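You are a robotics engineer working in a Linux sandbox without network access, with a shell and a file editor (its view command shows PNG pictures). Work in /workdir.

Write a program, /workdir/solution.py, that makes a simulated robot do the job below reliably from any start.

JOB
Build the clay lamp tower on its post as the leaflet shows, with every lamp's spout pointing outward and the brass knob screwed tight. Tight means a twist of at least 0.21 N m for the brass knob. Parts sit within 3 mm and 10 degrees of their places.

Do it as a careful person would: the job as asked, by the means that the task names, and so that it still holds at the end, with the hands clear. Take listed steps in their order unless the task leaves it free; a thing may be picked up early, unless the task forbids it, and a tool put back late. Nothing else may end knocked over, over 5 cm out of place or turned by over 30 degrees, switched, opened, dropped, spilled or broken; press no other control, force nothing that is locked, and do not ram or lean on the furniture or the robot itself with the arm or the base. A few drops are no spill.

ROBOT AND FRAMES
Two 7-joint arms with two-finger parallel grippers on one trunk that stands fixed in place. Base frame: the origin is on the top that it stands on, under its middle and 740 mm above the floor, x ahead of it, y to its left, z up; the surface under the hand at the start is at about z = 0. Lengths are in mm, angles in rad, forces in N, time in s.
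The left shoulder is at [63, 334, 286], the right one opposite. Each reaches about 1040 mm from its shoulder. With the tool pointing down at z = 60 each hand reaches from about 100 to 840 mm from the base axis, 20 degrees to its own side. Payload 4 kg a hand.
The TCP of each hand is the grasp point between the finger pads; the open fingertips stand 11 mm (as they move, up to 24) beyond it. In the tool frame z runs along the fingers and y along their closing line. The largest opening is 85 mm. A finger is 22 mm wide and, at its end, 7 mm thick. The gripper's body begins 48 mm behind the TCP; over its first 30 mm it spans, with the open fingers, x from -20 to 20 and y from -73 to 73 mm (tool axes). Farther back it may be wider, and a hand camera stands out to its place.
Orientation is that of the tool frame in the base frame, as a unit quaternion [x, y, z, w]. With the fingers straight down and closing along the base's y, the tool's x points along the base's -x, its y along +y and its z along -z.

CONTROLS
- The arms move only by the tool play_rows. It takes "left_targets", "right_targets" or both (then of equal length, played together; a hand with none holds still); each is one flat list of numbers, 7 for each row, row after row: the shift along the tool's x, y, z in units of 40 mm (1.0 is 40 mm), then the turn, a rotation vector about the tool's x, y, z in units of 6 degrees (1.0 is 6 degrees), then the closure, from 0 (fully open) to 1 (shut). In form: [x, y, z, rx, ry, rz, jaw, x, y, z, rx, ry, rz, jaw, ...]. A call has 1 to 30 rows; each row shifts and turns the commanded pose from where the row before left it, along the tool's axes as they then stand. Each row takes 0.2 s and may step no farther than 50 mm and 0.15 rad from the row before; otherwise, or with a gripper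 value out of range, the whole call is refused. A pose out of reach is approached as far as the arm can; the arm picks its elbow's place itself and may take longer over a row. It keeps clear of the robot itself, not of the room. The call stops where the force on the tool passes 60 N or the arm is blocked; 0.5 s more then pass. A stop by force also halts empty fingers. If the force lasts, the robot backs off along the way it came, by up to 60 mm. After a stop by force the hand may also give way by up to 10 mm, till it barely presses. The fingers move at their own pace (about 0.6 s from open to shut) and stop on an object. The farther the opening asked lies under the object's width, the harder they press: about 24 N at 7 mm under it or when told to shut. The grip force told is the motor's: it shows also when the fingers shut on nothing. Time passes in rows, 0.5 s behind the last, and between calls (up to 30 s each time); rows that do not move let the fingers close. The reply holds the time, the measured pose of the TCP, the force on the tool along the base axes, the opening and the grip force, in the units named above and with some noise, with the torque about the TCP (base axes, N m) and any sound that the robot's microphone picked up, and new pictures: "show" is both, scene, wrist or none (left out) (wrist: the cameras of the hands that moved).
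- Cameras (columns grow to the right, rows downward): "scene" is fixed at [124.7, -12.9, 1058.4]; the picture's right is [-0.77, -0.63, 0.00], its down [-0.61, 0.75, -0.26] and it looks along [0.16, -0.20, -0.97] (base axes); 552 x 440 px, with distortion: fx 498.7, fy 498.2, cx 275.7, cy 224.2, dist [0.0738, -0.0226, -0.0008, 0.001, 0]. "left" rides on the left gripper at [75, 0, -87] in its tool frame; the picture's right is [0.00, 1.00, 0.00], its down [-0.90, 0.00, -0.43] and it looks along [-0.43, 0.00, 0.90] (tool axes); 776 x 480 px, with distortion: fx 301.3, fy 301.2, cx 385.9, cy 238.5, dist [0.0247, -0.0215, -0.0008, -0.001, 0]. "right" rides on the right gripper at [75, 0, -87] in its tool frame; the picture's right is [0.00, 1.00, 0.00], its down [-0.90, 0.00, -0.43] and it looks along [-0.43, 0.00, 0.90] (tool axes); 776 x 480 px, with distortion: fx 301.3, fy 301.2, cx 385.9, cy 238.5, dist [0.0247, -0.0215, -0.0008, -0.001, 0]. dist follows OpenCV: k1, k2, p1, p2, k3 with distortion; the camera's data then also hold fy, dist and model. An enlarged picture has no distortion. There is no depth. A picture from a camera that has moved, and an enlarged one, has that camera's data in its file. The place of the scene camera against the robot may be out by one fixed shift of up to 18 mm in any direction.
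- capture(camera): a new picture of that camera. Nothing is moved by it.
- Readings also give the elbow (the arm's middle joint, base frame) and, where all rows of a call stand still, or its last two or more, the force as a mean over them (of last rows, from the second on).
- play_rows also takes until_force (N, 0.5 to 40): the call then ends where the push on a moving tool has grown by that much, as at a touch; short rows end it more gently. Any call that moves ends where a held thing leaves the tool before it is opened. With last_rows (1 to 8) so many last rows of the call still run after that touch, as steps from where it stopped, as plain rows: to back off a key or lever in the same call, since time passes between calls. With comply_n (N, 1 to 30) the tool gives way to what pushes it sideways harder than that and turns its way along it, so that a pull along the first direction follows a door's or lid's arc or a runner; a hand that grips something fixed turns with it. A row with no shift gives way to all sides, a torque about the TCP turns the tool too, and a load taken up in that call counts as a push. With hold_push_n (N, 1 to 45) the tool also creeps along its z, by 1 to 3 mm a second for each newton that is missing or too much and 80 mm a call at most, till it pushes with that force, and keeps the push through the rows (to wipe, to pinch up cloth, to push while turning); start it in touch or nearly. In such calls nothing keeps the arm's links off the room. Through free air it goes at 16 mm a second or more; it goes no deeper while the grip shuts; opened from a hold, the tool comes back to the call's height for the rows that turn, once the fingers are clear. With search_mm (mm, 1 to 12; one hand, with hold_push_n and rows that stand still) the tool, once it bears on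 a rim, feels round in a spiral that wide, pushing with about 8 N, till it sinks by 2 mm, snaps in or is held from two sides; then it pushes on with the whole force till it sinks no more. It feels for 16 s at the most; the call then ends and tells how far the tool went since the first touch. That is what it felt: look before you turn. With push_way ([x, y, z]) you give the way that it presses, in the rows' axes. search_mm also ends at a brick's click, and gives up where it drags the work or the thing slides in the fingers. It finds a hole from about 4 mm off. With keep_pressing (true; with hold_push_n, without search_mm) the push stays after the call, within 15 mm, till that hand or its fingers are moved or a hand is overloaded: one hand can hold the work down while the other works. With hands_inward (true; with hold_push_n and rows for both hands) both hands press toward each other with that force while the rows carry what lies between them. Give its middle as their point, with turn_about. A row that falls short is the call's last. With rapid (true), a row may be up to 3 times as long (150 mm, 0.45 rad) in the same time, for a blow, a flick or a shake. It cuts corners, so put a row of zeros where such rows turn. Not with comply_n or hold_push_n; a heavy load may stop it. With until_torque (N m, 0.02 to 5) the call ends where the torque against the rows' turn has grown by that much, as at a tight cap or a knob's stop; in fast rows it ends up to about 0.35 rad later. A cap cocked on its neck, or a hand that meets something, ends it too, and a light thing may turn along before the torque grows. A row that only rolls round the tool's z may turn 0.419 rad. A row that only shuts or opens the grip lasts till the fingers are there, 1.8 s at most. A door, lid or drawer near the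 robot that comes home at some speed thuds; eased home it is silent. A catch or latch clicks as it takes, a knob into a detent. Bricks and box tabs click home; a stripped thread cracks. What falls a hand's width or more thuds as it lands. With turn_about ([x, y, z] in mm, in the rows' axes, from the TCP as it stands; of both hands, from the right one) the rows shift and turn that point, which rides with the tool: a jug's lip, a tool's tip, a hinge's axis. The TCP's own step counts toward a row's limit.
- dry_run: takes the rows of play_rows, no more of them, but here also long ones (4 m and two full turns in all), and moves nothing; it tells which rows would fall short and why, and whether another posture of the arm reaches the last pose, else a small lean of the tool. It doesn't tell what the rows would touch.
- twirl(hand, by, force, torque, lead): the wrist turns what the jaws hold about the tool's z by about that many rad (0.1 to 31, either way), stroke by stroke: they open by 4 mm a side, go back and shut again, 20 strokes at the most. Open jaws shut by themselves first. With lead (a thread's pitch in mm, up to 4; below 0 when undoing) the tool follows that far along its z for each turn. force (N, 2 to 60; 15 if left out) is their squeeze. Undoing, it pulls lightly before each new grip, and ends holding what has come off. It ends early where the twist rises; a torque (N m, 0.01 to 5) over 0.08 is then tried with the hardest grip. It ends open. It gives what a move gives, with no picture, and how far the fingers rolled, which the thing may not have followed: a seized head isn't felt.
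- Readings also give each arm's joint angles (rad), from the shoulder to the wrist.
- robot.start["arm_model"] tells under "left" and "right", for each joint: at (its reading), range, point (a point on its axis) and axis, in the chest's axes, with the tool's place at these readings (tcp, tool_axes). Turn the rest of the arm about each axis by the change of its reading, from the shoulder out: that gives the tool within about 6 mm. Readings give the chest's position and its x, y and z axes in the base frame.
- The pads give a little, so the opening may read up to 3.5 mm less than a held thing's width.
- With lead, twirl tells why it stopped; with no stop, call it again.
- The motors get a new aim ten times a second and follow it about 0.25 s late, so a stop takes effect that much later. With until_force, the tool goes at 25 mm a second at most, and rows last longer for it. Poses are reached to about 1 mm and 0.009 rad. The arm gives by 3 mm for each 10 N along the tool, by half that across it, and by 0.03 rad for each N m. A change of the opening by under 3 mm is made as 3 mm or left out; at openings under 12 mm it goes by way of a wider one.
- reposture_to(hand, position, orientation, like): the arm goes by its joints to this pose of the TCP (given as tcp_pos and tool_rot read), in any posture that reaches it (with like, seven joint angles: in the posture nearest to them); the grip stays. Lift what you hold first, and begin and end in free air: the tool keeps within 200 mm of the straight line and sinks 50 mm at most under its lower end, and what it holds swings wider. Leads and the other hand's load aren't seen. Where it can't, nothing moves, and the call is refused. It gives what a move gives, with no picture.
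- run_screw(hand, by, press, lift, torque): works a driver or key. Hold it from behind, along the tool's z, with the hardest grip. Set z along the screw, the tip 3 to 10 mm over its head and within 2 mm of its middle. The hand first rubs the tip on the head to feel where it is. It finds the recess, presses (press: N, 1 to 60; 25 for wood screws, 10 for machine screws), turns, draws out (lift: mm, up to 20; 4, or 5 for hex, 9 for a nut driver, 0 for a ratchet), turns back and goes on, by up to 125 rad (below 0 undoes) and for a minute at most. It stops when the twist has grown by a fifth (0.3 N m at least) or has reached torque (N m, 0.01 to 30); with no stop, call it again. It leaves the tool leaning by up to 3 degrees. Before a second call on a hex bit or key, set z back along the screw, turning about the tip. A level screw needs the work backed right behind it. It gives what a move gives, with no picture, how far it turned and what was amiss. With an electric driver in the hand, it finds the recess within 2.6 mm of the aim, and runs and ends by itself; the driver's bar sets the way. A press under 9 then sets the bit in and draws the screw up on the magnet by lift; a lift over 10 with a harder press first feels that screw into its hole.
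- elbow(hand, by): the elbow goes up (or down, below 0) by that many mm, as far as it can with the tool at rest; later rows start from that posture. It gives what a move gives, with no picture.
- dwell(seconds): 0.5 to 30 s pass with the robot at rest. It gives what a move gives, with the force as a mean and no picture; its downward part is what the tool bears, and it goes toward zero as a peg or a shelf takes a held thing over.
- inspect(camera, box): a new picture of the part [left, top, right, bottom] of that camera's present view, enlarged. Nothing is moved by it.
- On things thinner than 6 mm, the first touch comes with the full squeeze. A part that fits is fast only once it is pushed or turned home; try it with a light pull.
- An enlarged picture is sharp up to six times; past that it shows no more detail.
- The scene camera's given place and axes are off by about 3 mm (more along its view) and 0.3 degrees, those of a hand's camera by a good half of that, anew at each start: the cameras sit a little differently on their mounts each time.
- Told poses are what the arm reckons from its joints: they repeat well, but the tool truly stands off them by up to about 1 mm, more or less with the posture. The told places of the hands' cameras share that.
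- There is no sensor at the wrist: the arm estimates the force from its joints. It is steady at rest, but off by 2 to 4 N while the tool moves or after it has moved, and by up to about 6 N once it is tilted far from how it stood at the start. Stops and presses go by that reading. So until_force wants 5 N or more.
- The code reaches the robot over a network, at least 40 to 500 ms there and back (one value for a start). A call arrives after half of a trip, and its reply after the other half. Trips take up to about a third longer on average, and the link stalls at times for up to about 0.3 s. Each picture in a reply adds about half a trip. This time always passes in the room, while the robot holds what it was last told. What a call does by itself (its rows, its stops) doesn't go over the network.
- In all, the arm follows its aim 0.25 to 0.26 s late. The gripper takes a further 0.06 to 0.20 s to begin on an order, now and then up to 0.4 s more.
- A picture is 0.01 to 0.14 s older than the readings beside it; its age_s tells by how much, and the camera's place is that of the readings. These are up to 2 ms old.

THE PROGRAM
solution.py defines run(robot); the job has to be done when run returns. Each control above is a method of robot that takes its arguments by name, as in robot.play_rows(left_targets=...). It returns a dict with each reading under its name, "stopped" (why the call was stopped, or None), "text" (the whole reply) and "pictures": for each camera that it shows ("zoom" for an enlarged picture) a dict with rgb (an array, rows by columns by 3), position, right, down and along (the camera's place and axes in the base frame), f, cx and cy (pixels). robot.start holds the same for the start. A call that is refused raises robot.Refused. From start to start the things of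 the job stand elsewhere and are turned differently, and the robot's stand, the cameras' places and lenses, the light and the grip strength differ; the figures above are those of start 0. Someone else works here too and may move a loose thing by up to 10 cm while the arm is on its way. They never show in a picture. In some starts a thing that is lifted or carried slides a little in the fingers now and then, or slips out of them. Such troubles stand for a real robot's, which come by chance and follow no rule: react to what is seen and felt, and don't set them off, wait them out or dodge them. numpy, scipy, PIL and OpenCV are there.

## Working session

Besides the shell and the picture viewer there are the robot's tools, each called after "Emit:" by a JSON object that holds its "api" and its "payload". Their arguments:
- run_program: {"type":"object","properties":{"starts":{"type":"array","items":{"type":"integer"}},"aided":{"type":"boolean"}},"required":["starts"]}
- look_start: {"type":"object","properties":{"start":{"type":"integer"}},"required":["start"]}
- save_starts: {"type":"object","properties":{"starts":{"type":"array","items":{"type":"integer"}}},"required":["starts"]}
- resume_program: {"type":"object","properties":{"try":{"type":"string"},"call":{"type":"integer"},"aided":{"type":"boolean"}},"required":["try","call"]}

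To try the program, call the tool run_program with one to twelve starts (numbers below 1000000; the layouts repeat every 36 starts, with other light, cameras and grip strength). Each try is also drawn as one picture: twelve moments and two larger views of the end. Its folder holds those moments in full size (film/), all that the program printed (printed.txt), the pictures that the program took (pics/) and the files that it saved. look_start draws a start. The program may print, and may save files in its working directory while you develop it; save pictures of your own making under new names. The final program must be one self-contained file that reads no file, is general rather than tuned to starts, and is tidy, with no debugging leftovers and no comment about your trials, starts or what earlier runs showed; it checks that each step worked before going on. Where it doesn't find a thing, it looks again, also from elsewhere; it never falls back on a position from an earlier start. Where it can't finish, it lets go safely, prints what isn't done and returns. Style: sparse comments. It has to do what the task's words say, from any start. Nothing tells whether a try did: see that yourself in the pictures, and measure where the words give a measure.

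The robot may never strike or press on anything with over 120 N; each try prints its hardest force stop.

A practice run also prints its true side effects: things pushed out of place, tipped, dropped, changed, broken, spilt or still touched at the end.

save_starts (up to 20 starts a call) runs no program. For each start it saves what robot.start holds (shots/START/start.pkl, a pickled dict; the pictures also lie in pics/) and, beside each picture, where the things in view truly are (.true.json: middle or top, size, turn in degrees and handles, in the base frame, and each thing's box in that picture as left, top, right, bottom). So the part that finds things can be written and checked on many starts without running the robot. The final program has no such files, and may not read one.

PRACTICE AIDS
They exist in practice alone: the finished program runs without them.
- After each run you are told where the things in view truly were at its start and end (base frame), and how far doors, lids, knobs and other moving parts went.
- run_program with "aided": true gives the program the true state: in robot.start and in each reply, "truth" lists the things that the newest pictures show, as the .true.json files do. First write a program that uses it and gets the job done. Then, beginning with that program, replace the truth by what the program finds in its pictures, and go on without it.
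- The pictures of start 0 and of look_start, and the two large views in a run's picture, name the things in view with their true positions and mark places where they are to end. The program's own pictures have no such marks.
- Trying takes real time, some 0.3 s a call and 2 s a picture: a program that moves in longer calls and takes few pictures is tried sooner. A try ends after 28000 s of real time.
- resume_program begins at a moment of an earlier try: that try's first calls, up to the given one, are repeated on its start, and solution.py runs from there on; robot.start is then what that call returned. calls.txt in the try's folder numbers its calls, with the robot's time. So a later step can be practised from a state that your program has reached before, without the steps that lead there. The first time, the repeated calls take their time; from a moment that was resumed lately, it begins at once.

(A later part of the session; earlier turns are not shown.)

```bash
cd /workdir && cat src/10_geom.py src/05_dev.py src/15_parts.py src/20_arm.py
```

```text
"""Builds the clay lamp tower: beads, tiers and lamps in the leaflet's order, then the brass knob."""
from collections import namedtuple

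import cv2
import numpy as np
from scipy import ndimage
from scipy.spatial import ConvexHull
from scipy.spatial.transform import Rotation

rad = np.radians
UP = np.array([0.0, 0.0, 1.0])


class Trouble(Exception):
    """A step did not work."""


# ---------------------------------------------------------------- poses

def unit(v):
    return v / np.maximum(np.linalg.norm(v, axis=-1, keepdims=True), 1e-9)


def turn(vector):
    vector = np.asarray(vector, float)
    return Rotation.from_rotvec(vector.reshape(-1, 3)).as_matrix().reshape(vector.shape + (3,))


def turn_of(matrix):
    return Rotation.from_matrix(matrix.reshape(-1, 3, 3)).as_rotvec().reshape(matrix.shape[:-1])


def spin(angle):
    return turn(np.multiply.outer(angle, UP))


def pose(position=(0, 0, 0), axes=np.eye(3)):
    position = np.asarray(position, float)
    out = np.zeros(np.broadcast_shapes(position.shape[:-1], axes.shape[:-2]) + (4, 4))
    out[..., :3, :3], out[..., :3, 3], out[..., 3, 3] = axes, position, 1
    return out


def apply(frame, points):
    return points @ np.swapaxes(frame[..., :3, :3], -1, -2) + frame[..., None, :3, 3]


def shifted(frame, by):
    out = np.array(frame)
    out[..., :3, 3] += by
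    return out


def heading(frame):
    return np.arctan2(frame[..., 1, 0] - frame[..., 0, 1], frame[..., 0, 0] + frame[..., 1, 1])


def tilt(frame):
    return np.arccos(np.clip(frame[..., 2, 2], -1, 1))


def wrap(angle, period=2 * np.pi):
    return (angle + period / 2) % period - period / 2


def apart(a, b):
    return np.linalg.norm(a[..., :3, 3] - b[..., :3, 3], axis=-1)


def turned(a, b):
    return np.linalg.norm(turn_of(np.swapaxes(a[..., :3, :3], -1, -2) @ b[..., :3, :3]), axis=-1)


def tool_axes(toward, lean=0.0):
    """Fingers down with the camera on the side `toward`; a positive lean points them that way."""
    return spin(toward) @ turn(np.multiply.outer(lean, [0, -1, 0])) @ np.diag([1.0, -1.0, -1.0])


def between(a, b, count):
    """`count` poses on the straight way from a (left out) to b."""
    share = np.linspace(0, 1, count + 1)[1:, None]
    a, b = a[..., None, :, :], b[..., None, :, :]
    vector = turn_of(np.swapaxes(a[..., :3, :3], -1, -2) @ b[..., :3, :3])
    return pose(a[..., :3, 3] + share * (b[..., :3, 3] - a[..., :3, 3]), a[..., :3, :3] @ turn(share * vector))

import time, pickle, sys, os
_log = open("log.txt", "w", buffering=1)
_state = {"time": 0.0, "truth": {}, "n": 0, "t0": time.time()}
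np.set_printoptions(precision=1, suppress=True, linewidth=200)
_names = {'foot': 'lamp tower foot', 'red lamp': 'red oil lamp', 'yellow lamp': 'yellow oil lamp'}
def note(*a):
    print("%5.0f" % _state["time"], *a, file=_log)
class _Watch:
    def __init__(s, robot): s._r, s.start, s.Refused = robot, robot.start, robot.Refused; s._see(robot.start)
    def _see(s, r):
        _state["time"] = r.get("time", _state["time"])
        if r.get("truth") and r.get("pictures"): _state["truth"] = r["truth"]; _state.setdefault("all", []).extend(r["truth"])
    def __getattr__(s, name):
        def call(**kw):
            r = getattr(s._r, name)(**kw); _state["n"] += 1; s._see(r); return r
        return call
def watch(robot): return _Watch(robot)
def _mid(kind, P):
    c = kind.middle[0] + ([4, 0, 0] if 'lamp' in kind.name else 0)
    if 'tier' in kind.name: c = np.array([0, 0, 16.0])
    if kind.name == 'foot': c = np.array([0, 0, 96.5])
    return P[:3, :3] @ c + P[:3, 3]
def _err(thing, truth):
    k, P = thing.kind, thing.pose
    c = [t for t in truth if t["name"] == _names.get(k.name, k.name)]
    if not c: return "at %s tilt %.0f" % (thing.middle, np.degrees(tilt(P))), 0
    t = min(c[::-1], key=lambda t: np.linalg.norm(_mid(k, P) - t["centre"])); e = _mid(k, P) - t["centre"]
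    yaw = np.degrees(np.arctan2(P[1, 0], P[0, 0])) + (90 if 'lamp' in k.name else 0)
    dy = wrap(yaw - t['yaw'], np.degrees(k.period)) if k.period and t['tilt'] < 10 else 0
    tt = min(t['tilt'], 180 - t['tilt']) if 'bead' in k.name else t['tilt']; mt = np.degrees(tilt(P))
    if 'bead' in k.name: mt = min(mt, 180 - mt)
    return "err %s tilt %.0f/%d dyaw %.1f" % (e, mt, tt, dy), np.linalg.norm(e) > 4.5 or abs(mt - tt) > 8 or abs(dy) > 6
def _overlay(v, thing, shown, size=300):
    gap, valid, rim, normal, scale = [a[0] for a in v.gaps(thing.kind, thing.pose[None], shown, 3)]
    px, _ = v.project(rim); c = (px.min(0) + px.max(0)) / 2; k = size / 2 / (np.ptp(px, axis=0).max() * 0.62)
    im = cv2.warpAffine(np.clip(v.rgb[:, :, ::-1], 0, 255).astype('u1'), np.array([[k, 0, size / 2 - k * c[0]], [0, k, size / 2 - k * c[1]]]), (size, size))
    e, _ = v.project(rim + normal * gap[:, None])
    for a, b, ok in zip((px - c) * k + size / 2, (e - c) * k + size / 2, valid):
        a, b = tuple(np.round(a).astype(int).tolist()), tuple(np.round(b).astype(int).tolist())
        if ok: cv2.line(im, a, b, (255, 0, 0), 1)
        cv2.circle(im, a, 1, (0, 255, 0) if ok else (255, 0, 255), -1)
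    return im
def check(job, what, thing, misfit, seen, views):
    tag = "%04d_%s_%s" % (_state["n"], what.split()[0], thing.kind.name.replace(" ", ""))
    note("  ", what, thing.kind.name, "m%.2f n%d" % (misfit, seen), _err(thing, _state["truth"])[0], "#%d" % _state["n"])
    cv2.imwrite("o_" + tag + ".jpg", np.hstack([_overlay(v, thing, s) for v, s in job.table.sights(thing, views)]))
def report(job, views):
    note("survey:", len(job.table.things), "things; offsets", *[a.camera.offset for a in job.arms], "real %.0f" % (time.time() - _state["t0"]))
    for th in job.table.things:
        s, bad = _err(th, _state.get("all", [])[-200:])
        if bad and th.kind is not POST: note("   off:", th.kind.name, th.middle, s)
    H = stamp(job.table.ground, job.table.pieces())
    cv2.imwrite("o_%04d_map.jpg" % _state["n"], cv2.applyColorMap((np.sqrt(np.minimum(H, 300) / 300) * 255).astype('u1'), cv2.COLORMAP_TURBO)[::-1, ::-1])
def change(a, b, axes):
    return (b[:3, 3] - a[:3, 3]) @ axes, np.degrees(turn_of(b[:3, :3] @ a[:3, :3].T)) @ axes
def describe(thing, grip):
    T = thing.pose @ grip
    return "tilt %.0f lean %.0f az %.0f z %.0f | world slant %.0f toward %.0f" % (np.degrees(tilt(thing.pose)), np.degrees(np.arctan2(grip[2, 0], -grip[2, 2])), np.degrees(np.arctan2(grip[0, 1], -grip[1, 1])), grip[2, 3], np.degrees(np.arccos(min(1, -T[2, 2]))), np.degrees(np.arctan2(T[0, 1], -T[1, 1])))
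def post_truth(job, view, square, clearness):
    t = [t for t in _state.get("all", []) if "foot" in t["name"]][-1:]
    note("   post", np.degrees(heading(square)), "clear %.2f" % clearness, (square - job.post.pose)[:2, 3], *[("err", square[:2, 3] - a["centre"][:2], wrap(np.degrees(heading(square)) - a["yaw"], 90)) for a in t])
    px = view.project(apply(square, np.array([[4.5, 4.5, 0], [4.5, -4.5, 0], [-4.5, -4.5, 0], [-4.5, 4.5, 0]])))[0]; c = px.mean(0); k = 150 / np.ptp(px, axis=0).max()
    im = cv2.warpAffine(np.clip(view.rgb[:, :, ::-1], 0, 255).astype('u1'), np.array([[k, 0, 150 - k * c[0]], [0, k, 150 - k * c[1]]]), (300, 300))
    for p in (px - c) * k + 150: cv2.circle(im, tuple(np.round(p).astype(int).tolist()), 2, (0, 255, 0), -1)
    cv2.imwrite("o_%04d_post.jpg" % _state["n"], im)
def _dump(**kw):
    with open("track.pkl", "ab") as f: pickle.dump(kw, f)
def imprinted(arm, view, thing):
    _dump(n=_state["n"], what="imprint", kind=thing.kind.name, hand=arm.hand, pose=thing.pose, at=arm.at, white=arm.camera.white, offset=arm.camera.offset)
def followed(job, arm, view, frame, match):
    thing = arm.held; kind = thing.kind
    _dump(n=_state["n"], what="follow", pose=thing.pose, found=frame, at=arm.at, truth=[t for t in _state["truth"] if t["name"] == _names.get(kind.name, kind.name)])
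    a, b = thing.pose @ arm.imprint.pivot, frame @ arm.imprint.pivot
    note("   follow %.2f n%d d%s r%s" % (match, len(arm.imprint.points), *change(a, b, a[:3, :3])), _err(Thing(kind, frame), _state["truth"])[0], "#%d" % _state["n"])
    px = view.project(apply(frame, arm.imprint.points))[0]; c = (px.min(0) + px.max(0)) / 2; k = 150 / (np.ptp(px, axis=0).max() * 0.62)
    im = cv2.warpAffine(np.clip(view.rgb[:, :, ::-1] * 1.3, 0, 255).astype('u1'), np.array([[k, 0, 150 - k * c[0]], [0, k, 150 - k * c[1]]]), (300, 300))
    for p in np.round((px - c) * k + 150).astype(int): im[p[1], p[0]] = (0, 255, 0)
    cv2.imwrite("o_%04d_follow_%s.jpg" % (_state["n"], kind.name.replace(" ", "")), im)
ONLY_LOOK = False
def peak():
    import resource; return resource.getrusage(resource.RUSAGE_SELF).ru_maxrss // 1024
def dump_state(job, thing=None, name=None):
    t = job.table
    with open(name or "state_%04d.pkl" % _state["n"], "wb") as f:
        pickle.dump(dict(things=[(x.kind.name, x.pose, x.placed) for x in t.things], ground=cv2.imencode(".png", (t.ground * 10).astype("u2"))[1], level=cv2.imencode(".png", (t.level * 10).astype("u2"))[1],
                         wall=t.wall, centre=job.centre, joints=[a.joints for a in job.arms], at=[a.at for a in job.arms], thing=t.things.index(thing) if thing else None,
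                         done=[t.things.index(x) for x in job.done], stack=job.stack, post_heading=job.post_heading), f)
def look_only(job):
    for th in sorted((x for x in job.table.things if not x.placed), key=lambda x: x.middle[1]):
        try: job.examine(th)
        except (Trouble, job.robot.Refused) as e: note("TROUBLE", e, th.middle); job.recover()
    try: job.measure_post()
    except (Trouble, job.robot.Refused) as e: note("TROUBLE", e)
    job.take_over(None); dump_state(job, name="state.pkl"); note("rss", peak())


# ---------------------------------------------------------------- parts

def ring_of(count):
    angle = np.arange(count) * 2 * np.pi / count
    return np.column_stack([np.cos(angle), np.sin(angle)])


def solid(*circles):
    """A convex piece: the hull of up to four level circles (z, radius[, x, y])."""
    circles = [(tuple(circle) + (0, 0))[:4] for circle in (circles * 4)[:4]]
    return np.concatenate([np.column_stack([np.reshape(r, (-1, 1)) * ring_of(36) + [x, y], np.full(36, z)]) for z, r, x, y in circles])


class Kind:
    """A kind of part. Its frame stands under its middle; a lamp's spout points along x."""

    def __init__(self, name, colour, pieces, width=0.0, band=(0, 0), period=0.0, rests=(0,)):
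        self.name, self.colours, self.pieces = name, set(colour.split()), np.array(pieces)
        self.width, self.band, self.period, self.rests = width, band, period, rad(rests)
        self.points, self.height = self.pieces[:, ::2].reshape(-1, 3), self.pieces[..., 2].max()
        self.middle = np.array([[0, 0, self.height / 2]])
        self.flip = pose([0, 0, self.height], turn([np.pi, 0, 0])) if "bead" in name else None
        self.gloss = 0.6 * ("brass" in name)
        self.turns = pose(axes=spin(np.arange(18 if "lamp" in name else 1) * np.pi / 9))

    def plain(self, frame):
        """Of the poses that look alike, the one with the top up and, for a round part, y level."""
        if self.flip is not None and frame[2, 2] < 0:
            frame = frame @ self.flip
        if not self.period and tilt(frame) > 0.02:
            frame = frame @ pose(axes=spin(np.arctan2(-frame[2, 1], -frame[2, 0])))
        return frame


class Thing:
    """A part on the table, in a hand or on the tower."""

    def __init__(self, kind, frame, parts=()):
        self.kind, self.pose, self.parts = kind, frame, [self, *parts]
        self.placed = False

    @property
    def pieces(self):
        return apply(self.pose, self.kind.pieces)

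    @property
    def middle(self):
        return apply(self.pose, self.kind.middle)[0]


def joined(parts):
    """Parts that move together, as one thing in the frame of the first."""
    first, colours = parts[0], " ".join(colour for part in parts for colour in part.kind.colours)
    pieces = apply(np.linalg.inv(first.pose), np.concatenate([part.pieces for part in parts]))
    return Thing(Kind(first.kind.name, colours, pieces, period=first.kind.period), first.pose, parts)


def bead(name, height):
    piece = solid((0, 13.7), (8, 20), (height - 8, 20), (height, 13.7))
    return Kind(name, "clay", [piece], 40, (8, height - 8), rests=(0, 45, 90))


def tier(name, seats):
    hub = solid((0, 18), (29, 18), (32, 15))
    rings = [solid((0, 20, *seat), (RING_TOP, 20, *seat)) for seat in seats]
    arms = [solid(*[(z, 8, *end) for z in (0, RING_TOP) for end in (seat, -seat)]) for seat in seats[:2]]
    kind = Kind(name, "clay", [hub] + rings + arms, 36, (11, 29), np.pi / 2)
    kind.seats = seats
    return kind


def lamp(name, colour):
    rim = np.interp(np.abs(wrap(np.arange(36), 36)), range(7), [31.8, 29.5, 26.5, 25.3, 24.6, 24.2, 24])
    pieces = [solid((7, 17), (14, 23), (25, rim)), solid((0, 9), (2.5, 11), (7, 11))]
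    return Kind(name, colour, pieces, 48, (14, 25), 2 * np.pi, rests=(0, 50, 180))


RING_TOP, PEG, STUD_TIP, POST_TOP, BOARD, BORE = 9.0, 7.0, 193.0, 170.0, 12.0, 7.0
POST = Kind("post", "clay", [solid((40, 6.4), (POST_TOP, 6.4), (STUD_TIP, 3))])
FOOT = Kind("foot", "clay", [solid((0, 72), (3, 75), (14, 75), (24, 57)), solid((24, 57), (40, 20))])
SHORT_BEAD, TALL_BEAD = bead("short bead", 28), bead("tall bead", 46)
WIDE_TIER, NARROW_TIER = tier("wide tier", 76 * ring_of(4)), tier("narrow tier", 57 * ring_of(8)[1::2])
RED_LAMP, YELLOW_LAMP = lamp("red lamp", "red"), lamp("yellow lamp", "gold")
KNOB = Kind("brass knob", "gold", [solid((0, 13), (2, 15), (15, 15), (21, 8)), solid((21, 8), (28, 9), (42, 0.8))],
            30, (2, 15), rests=(0, 90, 115))
TIERS, LAMPS = (WIDE_TIER, NARROW_TIER), (RED_LAMP, YELLOW_LAMP)
STEPS = [SHORT_BEAD, WIDE_TIER] + [RED_LAMP] * 4 + [TALL_BEAD, NARROW_TIER] + [YELLOW_LAMP] * 4 + [KNOB]

# ---------------------------------------------------------------- arms

WRIST, ELBOW, FULL_OPENING, HOVER = 310.0, 65.0, 85.0, 262.0


def hovering(tools):
    return shifted(tools, np.maximum(HOVER - tools[..., 2, 3], 0)[..., None] * UP)


class Arm:
    """One arm: its kinematics, its commanded pose and its latest readings."""

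    def __init__(self, robot, hand):
        self.robot, self.hand, self.side = robot, hand, 1 if hand == "left" else -1
        model, chest = robot.start["arm_model"][hand], np.array(robot.start["chest position"])
        self.rest, self.limits = np.array(model["at"]), np.array(model["range"])
        self.points, self.axes = np.array(model["point"]) + chest, unit(np.array(model["axis"]))
        self.tool = pose(model["tcp"] + chest, Rotation.from_matrix(np.array(model["tool_axes"]).T).as_matrix())
        self.skew = np.cross(self.axes[:, None, :], -np.eye(3))
        self.base = self.points[0, :2]
        self.read(robot.start)
        self.aim, self.jaw, self.wall, self.trail = self.at, FULL_OPENING, -np.inf, [self.at]
        self.mount = np.linalg.inv(self.at) @ frame_of(robot.start["pictures"][hand])
        self.camera = self.held = self.grip = self.imprint = self.origin = None

    def read(self, reply):
        value = lambda name: np.array(reply[f"{self.hand}_{name}"], float)
        self.at = pose(value("tcp_pos"), Rotation.from_quat(value("tool_rot")).as_matrix())
        self.joints, self.force, self.torque = value("joint angles"), value("wrist_force"), value("torque")
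        self.opening, self.squeeze = float(value("opening")), float(value("finger_force"))
        if getattr(self, "held", None):
            self.held.pose = self.at @ self.grip
        return reply

    def forward(self, joints):
        """Tool poses, joint axes and joint points for a batch of joint angles."""
        angle = (joints - self.rest)[:, :, None, None]
        turns = np.eye(3) + np.sin(angle) * self.skew + (1 - np.cos(angle)) * (self.skew @ self.skew)
        links = pose(self.points - (turns @ self.points[:, :, None])[..., 0], turns)
        for i in range(1, 7):
            links[:, i] = links[:, i - 1] @ links[:, i]
        axes = (links[..., :3, :3] @ self.axes[:, :, None])[..., 0]
        points = (links[..., :3, :3] @ self.points[:, :, None])[..., 0] + links[..., :3, 3]
        return links[:, 6] @ self.tool, axes, points

    def follow(self, joints, paths):
        """Joint angles, joint points and misses along a batch of paths, by least joint motion."""
        joints = np.broadcast_to(joints, (len(paths), 7))
        tool, axes, points = self.forward(joints)
        angles, places, misses = [], [], []
        for goal in np.swapaxes(paths, 0, 1):
            for _ in range(2):
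                jacobian = np.concatenate([np.cross(axes, tool[:, None, :3, 3] - points) / 1000, axes], 2)
                twist = np.cross(tool[:, :3, :3], goal[:, :3, :3], axis=1).sum(2) / 2
                error = np.concatenate([(goal[:, :3, 3] - tool[:, :3, 3]) / 1000, twist], 1)
                normal = np.swapaxes(jacobian, 1, 2) @ jacobian + 1e-5 * np.eye(6)
                joints = joints + np.clip((jacobian @ np.linalg.solve(normal, error[..., None]))[..., 0], -0.4, 0.4)
                tool, axes, points = self.forward(joints)
            angles.append(joints)
            places.append(points)
            misses.append(apart(tool, goal))
        return np.stack(angles, 1), np.stack(places, 1), np.stack(misses, 1)

    def swing(self, a, b, long_way, count):
        """A way through free air: the wrist goes round the arm's base while the tool turns about the vertical."""
        share = np.linspace(0, 1, count + 1)[1:]
        ends = [f[..., :2, 3] - WRIST * f[..., :2, 2] - self.base for f in (a, b)]
        reach = [np.linalg.norm(e, axis=-1)[..., None] for e in ends]
        bearing = [np.arctan2(e[..., 1], e[..., 0])[..., None] for e in ends]
        roll = heading(b[..., :3, :3] @ np.swapaxes(a[..., :3, :3], -1, -2))
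        unrolled = pose(b[..., :3, 3], spin(-roll) @ b[..., :3, :3])
        roll = roll - 2 * np.pi * np.sign(roll) * long_way
        path = between(a, unrolled, count)
        path[..., :3, :3] = spin(roll[..., None] * share) @ path[..., :3, :3]
        radius, angle = (v[0] + share * (v[1] - v[0]) for v in (reach, bearing))
        wrist = self.base + radius[..., None] * np.stack([np.cos(angle), np.sin(angle)], -1)
        path[..., :2, 3] = wrist + WRIST * path[..., :2, 2]
        return path

    def rows(self, path):
        path = np.concatenate([self.aim[None], path])
        steps = np.linalg.inv(path[:-1]) @ path[1:]
        closure = np.full(len(steps), np.clip(1 - self.jaw / FULL_OPENING, 0, 1))
        return np.column_stack([steps[:, :3, 3] / 40, turn_of(steps[:, :3, :3]) / rad(6), closure])

    def paced(self, path, step):
        """The path cut into rows of at most `step` mm and a safe turn."""
        path = np.concatenate([self.aim[None], np.reshape(path, (-1, 4, 4))])
        length = np.r_[0, np.cumsum(np.maximum(apart(path[:-1], path[1:]) / step, turned(path[:-1], path[1:]) / 0.14) + 1e-6)]
        marks = np.interp(np.linspace(0, length[-1], int(length[-1]) + 2)[1:], length, np.arange(len(path)))
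        index = np.minimum(marks.astype(int), len(path) - 2)
        a, b, share = path[index], path[index + 1], (marks - index)[:, None]
        vector = turn_of(np.swapaxes(a[:, :3, :3], 1, 2) @ b[:, :3, :3])
        return pose(a[:, :3, 3] + share * (b[:, :3, 3] - a[:, :3, 3]), a[:, :3, :3] @ turn(share * vector))

    def play(self, path, **options):
        """Plays one row for each pose of the path; tells whether all of them ran."""
        for first in range(0, len(path), 30):
            part = path[first:first + 30]
            reply = self.read(self.robot.play_rows(**{f"{self.hand}_targets": self.rows(part).ravel().tolist()}, **options))
            if reply["stopped"]:
                note("   stopped:", reply["stopped"].split("): ")[-1][:60], self.at[:3, 3], self.force, self.opening)  # dev
                self.aim = self.at
                return False
            self.aim = part[-1]
        return True

    def move(self, path, step=40.0, **options):
        """Follows the path from where the tool really is, which makes up for what it fell short before."""
        self.aim = self.at
        rows = self.paced(path, step)
        return self.play(rows if options else np.concatenate([rows, rows[-1:]]), **options)

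    def go(self, path, step=40.0):
        if not self.move(path, step) or apart(self.at, self.aim) > 6:
            self.fail()
        self.trail += list(np.reshape(path, (-1, 4, 4))) if self.held else []

    def fail(self):
        lost = self.held and not self.holds()
        raise Trouble(f"the {self.held.kind.name} slipped from the fingers" if lost else f"the {self.hand} arm did not get where it was sent")

    def rise(self, height, step=25.0):
        """Goes straight up, or on a slant where the arm can't."""
        for slope in (0, 0.2, -0.2, 0.4, -0.4, 0.7, -0.7, 1.2):
            way = height - self.at[2, 3]
            goal = shifted(self.at, way * np.r_[slope * unit(self.at[:2, 3] - self.base), 1])
            if way > 5 and (not slope or self.can_follow(between(self.at, goal, 30))) and not self.move(goal, step):
                self.fail()
        if self.at[2, 3] < height - 6:
            self.fail()

    def lift(self):
        self.rise(self.at[2, 3] + 25, 8)
        self.rise(HOVER)
        self.trail = [self.at]

    def retrace(self):
        """Goes back, up high, the way that it has come with its load."""
        note("   retrace", len(self.trail))  # dev
        self.go(hovering(np.array(self.trail[::-1])))
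        self.trail = [self.at]

    def raise_elbow(self):
        """Brings the arm back into an upright plane, unless that would take the elbow to the wall."""
        shoulder, elbow, wrist = self.forward(self.joints[None])[2][0, [1, 3, 5]]
        axis = unit(wrist - shoulder)
        centre = shoulder + axis * ((elbow - shoulder) @ axis)
        top = centre + np.linalg.norm(elbow - centre) * unit(UP - axis * axis[2])
        if top[2] > elbow[2] + 3 and top[1] > min(self.wall + ELBOW + 10, elbow[1]):
            self.read(self.robot.elbow(hand=self.hand, by=200))
            self.aim = self.at

    def set_jaw(self, opening):
        if opening != self.jaw:
            self.jaw = opening
            self.play(self.aim[None])

    def holds(self):
        return self.held is not None and self.opening > self.held.kind.width - 5 and self.squeeze > 5

    def feel_for_hole(self):
        """Presses the held part down and lets it feel round; tells how far it went."""
        self.aim = before = self.at
        self.play(np.array([before] * 3), hold_push_n=7, search_mm=4, push_way=(-before[2, :3]).tolist())
        self.aim = self.at
        return (self.at - before)[:3, 3]

    def can_follow(self, path):
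        self.aim = self.at
        path = path[np.unique(np.linspace(0, len(path) - 1, 30).round().astype(int))]
        return "would fall short" not in self.robot.dry_run(**{f"{self.hand}_targets": self.rows(path).ravel().tolist()})["text"]

    def picture(self):
        return self.robot.capture(camera=self.hand)["pictures"][self.hand]

    def view(self, thing=None):
        """A whole picture, or an enlarged one of a thing. What is held counts as part of the hand."""
        view = View(self.camera, self.picture() if thing is None else self.enlarged(thing))
        if self.held and self.held is not thing:
            view.hidden |= view.cover(self.held.pieces)
        return view

    def enlarged(self, thing):
        local = apply(np.linalg.inv(self.at @ self.mount), thing.pieces.reshape(-1, 3))
        pixels = local[:, :2] / np.maximum(local[:, 2:], 20) * self.camera.focal + self.camera.centre
        size, margin = self.camera.size, 14 * self.camera.focal / max(local[:, 2].mean(), 20)
        half = size / 2 * np.clip(((np.ptp(pixels, axis=0) + 2 * margin) / size).max(), 0.25, 1)
        middle = np.clip((pixels.min(0) + pixels.max(0)) / 2, half, size - half)
        box = np.r_[middle - half, middle + half].round().astype(int).tolist()
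        return self.robot.inspect(camera=self.hand, box=box)["pictures"]["zoom"]
```

```bash
cd /workdir && cat src/30_vision.py
```

```text
# ---------------------------------------------------------------- pictures

WAYS = ring_of(32).astype(np.float32)
FREE = np.array([0.01, 0.01, 0.01, 2, 2, 2])
ROUGH = np.array([1, 1, 1, 200, 200, 200])
UPRIGHT = np.array([0.01, 0.01, 0.01, 1e9, 1e9, 2])
NEARLY_LEVEL = np.array([0.05, 0.05, 3, 3e3, 3e3, 2])
NEARLY_STILL = np.array([3, 3, 100, 1e9, 1e9, 5e3])
ON_LEVEL = np.array([0.01, 0.01, 30, 1e9, 1e9, 2])


def ramp(value, low, high):
    return np.clip((value - low) / (high - low), 0, 1)


def sample(image, pixels):
    flat = pixels.reshape(-1, pixels.shape[-2], 2).astype(np.float32)
    parts = [cv2.remap(image, flat[i:i + 30000], None, cv2.INTER_LINEAR, borderValue=(np.nan,) * 4)
             for i in range(0, len(flat), 30000)]
    return np.concatenate(parts).reshape(pixels.shape[:-1] + image.shape[2:])


def lens_of(picture):
    return np.array([picture["f"], picture.get("fy", picture["f"])]), np.array([picture["cx"], picture["cy"]])


def frame_of(picture):
    axes = np.column_stack([picture[name] for name in ("right", "down", "along")])
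    return pose(picture["position"], Rotation.from_matrix(axes).as_matrix())


def straightened(picture):
    (fx, fy), (cx, cy) = lens_of(picture)
    lens = np.array([[fx, 0, cx], [0, fy, cy], [0, 0, 1]])
    return cv2.undistort(picture["rgb"].astype(np.float32), lens, np.array(picture.get("dist", np.zeros(5)), float))


class Camera:
    """A hand camera. Its white comes from the table, its true place on the mount from the open fingertips."""

    def __init__(self, pictures):
        self.focal, self.centre = lens_of(pictures[0])
        images = np.array([straightened(picture) for picture in pictures])
        self.size = np.array(images.shape[2:0:-1])
        logs = np.log(images[:, :int(self.centre[1]):4, ::4].reshape(-1, 3) + 6)
        self.white = np.median(logs[(np.ptp(logs, axis=1) < 0.33) & (logs[:, 1] > np.median(logs[:, 1]) - 0.3)], axis=0)
        (left, row_a), (right, row_b) = (self.fingertip(images.max(0).mean(2), side) for side in (-1, 1))
        ahead = 123.7 * (1 - 0.6825 / (right - left))
        self.offset = np.array([(left + right) / 2 * (ahead - 123.7), 17.3 - (row_a + row_b) / 2 * (116.8 - ahead), ahead])

    def fingertip(self, grey, side):
        def edge(profile):
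            drop = np.maximum(-np.diff(profile), 0)
            peak = np.argmax(drop[3:-6] > 0.45 * drop.max()) + 3
            near = peak + drop[peak:peak + 3].argmax() + np.arange(-3, 4)
            return np.average(near + 0.5, weights=drop[near] ** 2 + 1e-6)

        column, row = (self.centre + self.focal * [side * 0.395, 0.15]).round().astype(int)
        top = row - 16 + edge(grey[row - 16:row + 20, column - 2:column + 3].mean(1))
        column, row = ([self.centre[0], top] + self.focal * [side * 0.345, 0.11]).round().astype(int)
        columns = column + side * np.arange(-16, 20)
        inner = columns[0] + side * edge(grey[row - 3:row + 4, columns].mean(0))
        return ([inner, top] - self.centre) / self.focal


class View:
    """A picture sorted by colour, with its camera's pose."""

    def __init__(self, camera, picture):
        self.rgb, self.frame = straightened(picture), frame_of(picture) @ pose(camera.offset)
        self.focal, self.centre = lens_of(picture)
        red, green, blue = np.moveaxis(np.log(cv2.GaussianBlur(self.rgb, (0, 0), 0.8) + 6) - camera.white, 2, 0)
        hue, depth = np.degrees(np.arctan2(green - blue, red - green)), np.hypot(red - green, green - blue)
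        black = ((depth < 0.3) & (red < -0.4)) | (red < -2.1)
        black[:max(0, int(self.centre[1] + 0.045 * self.focal[1]))] = False
        black = cv2.morphologyEx(black.astype(np.uint8), cv2.MORPH_OPEN, np.ones((5, 5)))
        self.hidden = cv2.dilate(black | (self.rgb.max(2) == 0), np.ones((3, 3))) > 0
        colours = {"red": ramp(depth, 0.35, 0.55) * ramp(hue, 18, 10) * (hue > -50),
                   "clay": ramp(depth, 0.33, 0.53) * ramp(hue, 10, 18) * ramp(hue, 48, 40),
                   "gold": ramp(depth, 0.42, 0.62) * ramp(hue, 52, 62) * (hue < 110),
                   "wood": (depth > 0.15) & (depth < 0.5) & (hue > 35) & (hue < 80),
                   "table": (depth < 0.2) & (red > -0.9)}
        gleams = (red > 0) & (depth > 0.2) & (hue > 65) & (hue < 110)
        filled = cv2.morphologyEx(colours["gold"], cv2.MORPH_CLOSE, np.ones((2 * round(self.focal[0] / 75) + 1,) * 2))
        colours["gold"] = np.where(gleams, filled, colours["gold"])
        self.tint = np.where((depth < 0.17) & (red > -0.6) & ~self.hidden, green - blue, np.float32(np.nan))
        self.colours = {name: cv2.morphologyEx(share.astype(np.float32), cv2.MORPH_CLOSE, np.ones((3, 3)))
                        for name, share in colours.items()}

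    def project(self, points):
        local = ((points - self.frame[:3, 3]) @ self.frame[:3, :3]).astype(np.float32)
        depth = np.maximum(local[..., 2], 1)
        return (local[..., :2] / depth[..., None] * self.focal + self.centre).astype(np.float32), depth

    def cover(self, pieces):
        mask = np.zeros(self.hidden.shape, np.uint8)
        for piece in pieces:
            pixels, depth = self.project(piece)
            if depth.min() > 20:
                cv2.fillConvexPoly(mask, cv2.convexHull(pixels.round().astype(np.int32)), 1)
        margin = 2 * int(1 + self.focal[0] / 250) + 1
        return cv2.dilate(mask, np.ones((margin, margin))) > 0

    def showing(self, colours, covered=()):
        """The share of those colours in each pixel; unknown behind the hand and the given pieces."""
        share = np.minimum(sum(self.colours[colour] for colour in colours), 1)
        return np.where(self.hidden | self.cover(covered), np.float32(np.nan), share)

    def edge_field(self):
        """For each pixel a vector that tells how clear an edge runs there, and which way."""
        down, right = np.gradient(cv2.GaussianBlur(np.sqrt(self.rgb + 25), (0, 0), 2), axis=(0, 1))
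        energy = (right ** 2 + down ** 2).sum(2, keepdims=True)
        field = np.dstack([(right ** 2 - down ** 2).sum(2), (2 * right * down).sum(2)])
        return (field / (energy + 12 * np.median(energy) + 0.004)).astype(np.float32)

    def square_near(self, point, side, cell=0.15):
        """The level square whose sides show the sharpest edges: its pose, and how far it stands out from other headings."""
        grid = np.stack(np.meshgrid(*[np.arange(-70, 71) * cell] * 2, [0], indexing="ij"), -1)[:, :, 0]
        half, found = round(side / 2 / cell), []
        for frame in pose(point, spin(rad(np.arange(90)))):
            image = np.log(np.nan_to_num(sample(self.rgb, self.project(apply(frame, grid))[0])) + 20)
            image, score = cv2.GaussianBlur(image, (0, 0), 1), 0
            for axis, size in enumerate([(2 * half, 1), (1, 2 * half)]):
                edge = np.sqrt(np.linalg.norm(cv2.blur(np.gradient(image, axis=axis), size), axis=-1))
                score = score + np.roll(edge, half, axis) + np.roll(edge, -half, axis)
            score = score[half:-half, half:-half]
            found.append((score.max(), frame @ pose(grid[half:-half, half:-half].reshape(-1, 3)[score.argmax()])))
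        scores = np.array([score for score, _ in found])
        return found[scores.argmax()][1], scores.max() / np.median(scores)

    def outline(self, kind, poses):
        """For each pose, piece and way in the picture: the outermost point, and whether no other piece covers it."""
        points = apply(poses[:, None], kind.pieces)
        extent = self.project(points)[0] @ WAYS.T
        rim = np.take_along_axis(points, extent.argmax(2)[..., None], 2)
        beyond = (self.project(rim)[0] + 2.5 * WAYS) @ WAYS.T
        return rim, ~(beyond[:, :, :, None] <= extent.max(2)[:, None, None]).all(-1).any(-1)

    def gaps(self, kind, poses, shown, reach):
        """How far (mm) the colour's edge lies outside the outline, with the points and their outward ways."""
        rim, bare = self.outline(kind, poses)
        pixels, depth = self.project(rim)
        scale = depth / self.focal[0]
        steps = np.maximum(reach / scale, 2.5)[..., None] * np.linspace(-1, 1, 16, dtype=np.float32)
        share = sample(shown, pixels[..., None, :] + steps[..., None] * WAYS[:, None])
        index = np.cumsum(np.nan_to_num(share - 0.5) - 1e-4, -1).argmax(-1)[..., None]
        inner, outer = (np.take_along_axis(share, np.minimum(index + i, 15), -1)[..., 0] for i in (0, 1))
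        found = np.take_along_axis(steps, index, -1)[..., 0]
        found += (steps[..., 1] - steps[..., 0]) * np.clip((inner - 0.5) / np.maximum(inner - outer, 0.01), 0, 1)
        valid = bare & np.isfinite(found + share[..., 7] + share[..., 8])
        if reach <= 4:
            across = np.nan_to_num(found)[..., None] + np.linspace(-2.5, 2.5, 9, dtype=np.float32)
            rgb = sample(self.rgb, pixels[..., None, :] + across[..., None] * WAYS[:, None])
            inner, outer = rgb[..., :1, :], rgb[..., -1:, :]
            way = inner - outer
            way -= 0.7 * unit(outer) * (way * unit(outer)).sum(-1, keepdims=True)
            blend = np.clip(((rgb - outer) * way).sum(-1) / (((inner - outer) * way).sum(-1) + 1), 0, 1)
            found = found + np.nan_to_num(blend.sum(-1) - 4.5) * 0.625
        normal = WAYS @ self.frame[:3, :2].T - (((pixels - self.centre) / self.focal) * WAYS).sum(-1)[..., None] * self.frame[:3, 2]
        stretch = np.linalg.norm(normal, axis=-1)
        flat = lambda a: a.reshape((len(poses), -1) + a.shape[3:])
        return [flat(a) for a in (np.where(valid, found * scale / stretch, 0), valid, rim, normal / stretch[..., None], scale)]


def fit(kind, poses, sights, stiffness=FREE, reaches=(12, 10, 8, 6, 4, 3), axes=np.eye(3)):
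    """Moves a batch of poses until their outlines lie on the edges seen; `stiffness` holds them along `axes`.

    Gives the poses, their mean misfit in mm and how many outline points were seen."""
    poses, moved = np.array(poses).reshape(-1, 4, 4), 0
    basis = np.kron(np.eye(2), axes)
    hold = basis @ np.diag(stiffness) @ basis.T
    for reach in reaches:
        gap, valid, rim, normal, scale = (np.concatenate(a, 1) for a in zip(*[view.gaps(kind, poses, shown, reach) for view, shown in sights]))
        middle = apply(poses, kind.middle)
        slope = np.concatenate([normal, np.cross(rim - middle, normal)], -1)
        weight = valid / (1 + (3 * gap / reach) ** 2) / (0.3 + scale ** 2)
        weighted = np.swapaxes(slope * weight[..., None], 1, 2)
        step = np.linalg.solve(weighted @ slope + hold, weighted @ gap[..., None] - hold @ (moved + np.zeros((len(poses), 6, 1))))
        moved, step = moved + step, step[..., 0]
        poses[:, :3, :3] = turn(step[:, 3:]) @ poses[:, :3, :3]
        poses[:, :3, 3] = middle[:, 0] + step[:, :3] - poses[:, :3, :3] @ kind.middle[0]
    left = np.minimum(np.abs(gap - (slope @ step[..., None])[..., 0]) + 3 * (np.abs(gap) > 0.9 * np.maximum(reach, 2.5 * scale)), 3)
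    weight = valid / (0.3 + scale ** 2)
    return poses, ((left * weight).sum(1) + 3) / (weight.sum(1) + 1), valid.sum(1)


def best_of(poses, misfit, seen):
    best = misfit.argmin()
    return poses[best], misfit[best], seen[best]


def refit(thing, sights, stiffness, **options):
    """The fit near the pose that a part is thought to have. A spout that is not there is looked for all round."""
    poses, misfit, seen = fit(thing.kind, thing.pose @ thing.kind.turns, sights, stiffness, **options)
    best = np.argmin(misfit + 0.3 * (np.arange(len(poses)) > 0))
    return poses[best], misfit[best], seen[best]


def bore_axes(kind, middle, views):
    """A bead's outline hardly shows how it leans, but the dark mouth of its bore does: its axes, and how clear that is."""
    lean, bearing = (grid.ravel() for grid in np.meshgrid(rad(np.arange(0, 91, 2)), rad(np.arange(0, 360, 3))))
    axes, score = spin(bearing) @ turn(np.outer(lean, [0, 1, 0])), 0
    for view in views:
        facing = axes[:, :, 2] @ unit(view.frame[:3, 3] - middle)
        mouths = pose(middle + np.sign(facing)[:, None] * axes[:, :, 2] * kind.height / 2, axes)
        image = np.where(view.hidden, np.float32(np.nan), np.log(view.rgb[..., 0] + 20))
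        ring = lambda radius: sample(image, view.project(apply(mouths, np.column_stack([radius * ring_of(24), np.zeros(24)])))[0])
        for width in (0.7, 1.8):
            step = np.nan_to_num(np.clip(ring(BORE + width) - ring(BORE - width), -0.3, 0.3))
            score = score + step.mean(1) * (np.abs(facing) > 0.3) / 0.6
    return axes[score.argmax()], score.max()


def locate(kind, middle, guess, sights, support=lambda frame: (0, True)):
    """The way in which the part most likely rests with its middle near a point: pose, misfit, points seen.

    `guess` holds the axes that it is thought to have. `support` tells how far a pose is above what it would rest on, and whether anything props it."""
    def leans(frame):
        return tilt(frame) > rad(8 if support(frame)[1] else 28)

    def settled(poses, stiffness):
        frame, misfit, seen = best_of(*fit(kind, poses, sights, stiffness, (8, 6, 4, 4, 3, 3)))
        for _ in range(2):
            if abs(support(frame)[0]) > 0.05:
                frame = shifted(frame, -UP * support(frame)[0])
                frame, misfit, seen = best_of(*fit(kind, frame, sights, stiffness + 1e9 * np.eye(6)[2], (10, 6, 4, 3)))
        return kind.plain(frame), misfit, seen

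    found = []
    for lean in (None, *kind.rests):
        stiffness = UPRIGHT if lean is None else FREE
        axes = spin(np.arange(12) * np.pi / 6 if lean else heading(guess)[None]) @ turn([0, lean or 0, 0])
        axes = np.concatenate([axes, [guess]]) if lean == 0 else axes
        poses, misfit, _ = fit(kind, pose(middle - axes @ kind.middle[0], axes), sights, np.maximum(stiffness, FREE * ROUGH), (14, 12, 8, 6))
        frame, misfit, seen = settled(poses[misfit.argsort()[:2], None] @ kind.turns, stiffness)
        if lean is None or leans(frame) and tilt(frame) < max(kind.rests[-1], tilt(guess)) + rad(25):
            found.append((misfit if lean is None else 1.2 * misfit + 0.05, (frame, misfit, seen)))
    best = min(found, key=lambda entry: entry[0])[1]
    for _ in range(3 * (kind.flip is not None)):
        middle = apply(best[0], kind.middle)[0]
        axes, clearness = bore_axes(kind, middle, [view for view, _ in sights])
        axes = axes if leans(pose(middle - axes @ kind.middle[0], axes)) else np.eye(3)
        note("   bore %.2f tilt %.0f" % (clearness, np.degrees(tilt(axes))), middle) if sights[0][0].focal[0] > 500 else 0  # dev
        if clearness > 0.9:
            best = settled(pose(middle - axes @ kind.middle[0], axes), np.maximum(UPRIGHT, 1e9 * np.eye(6)[5]))
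    return best


class Imprint:
    """The edges that a picture shows on a part, pinned to its surface, by which it is followed in the fingers."""

    SPREAD = np.array([2.0, 0.5, 2.0, 0.015, 0.12, 0.04])

    def __init__(self, view, thing, frame):
        field, self.random = view.edge_field(), np.random.default_rng(0)
        rows, columns = np.nonzero(view.cover(thing.pieces) & ~view.hidden & (np.linalg.norm(field, axis=2) > 0.35))
        pixels = self.random.permutation(np.column_stack([columns, rows]))[:900]
        camera = np.linalg.inv(thing.pose) @ view.frame
        rays = np.column_stack([(pixels - view.centre) / view.focal, np.ones(len(pixels))]) @ camera[:3, :3].T
        depth = np.min([self.depths(piece, camera[:3, 3], rays) for piece in thing.kind.pieces], axis=0)
        hit = np.isfinite(depth)
        self.points, self.edges = camera[:3, 3] + rays[hit] * depth[hit, None], field[pixels[hit, 1], pixels[hit, 0]]
        closing = frame[:3, 1] @ thing.pose[:3, :3]
        self.pivot = pose(np.mean(thing.kind.band) * UP, spin(np.arctan2(-closing[0], closing[1])))

    @staticmethod
    def depths(piece, origin, rays):
        """How far along each ray it meets or grazes the piece."""
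        faces = ConvexHull(piece).equations
        slope, height = rays @ faces[:, :3].T + 1e-9, faces[:, :3] @ origin + faces[:, 3]
        (near, far), (nearer, farther) = ((np.where(slope < 0, (margin - height) / slope, 0).max(1),
                                           np.where(slope > 0, (margin - height) / slope, 1e4).min(1)) for margin in (0, 1))
        return np.where(near < far, near, np.where(nearer < farther, (nearer + farther) / 2, np.inf))

    def follow(self, view, frame):
        """The pose near `frame` at which the edges match best, and how well they do (0 to 1)."""
        def poses(moves):
            return frame @ self.pivot @ pose(moves[:, :3], turn(moves[:, 3:])) @ np.linalg.inv(self.pivot)

        field, found = view.edge_field(), []
        for share, blurs in ((0.15, (1.5, 1, 1, 0.5, 0.5, 0.5)), (1, (6, 5, 4, 3, 3, 2, 2, 1, 1, 0.5, 0.5, 0.5))):
            best, spread = np.zeros(6), np.diag((share * self.SPREAD) ** 2)
            for blur in blurs:
                moves = np.vstack([best, self.random.multivariate_normal(best, spread, 500)])
                seen = sample(cv2.GaussianBlur(field, (0, 0), blur * view.focal[0] / 600), view.project(apply(poses(moves), self.points))[0])
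                score = np.nansum(seen * self.edges, (1, 2)) / ((self.edges ** 2).sum() + 1) - 0.004 * ((moves / self.SPREAD) ** 2).sum(1)
                elite = moves[np.argsort(-score)[:40]]
                best, spread = elite[0], 1.5 * np.cov(elite.T)
            found.append((score.max(), best))
        score, best = max(found, key=lambda entry: entry[0])
        return poses(best[None])[0], score
```

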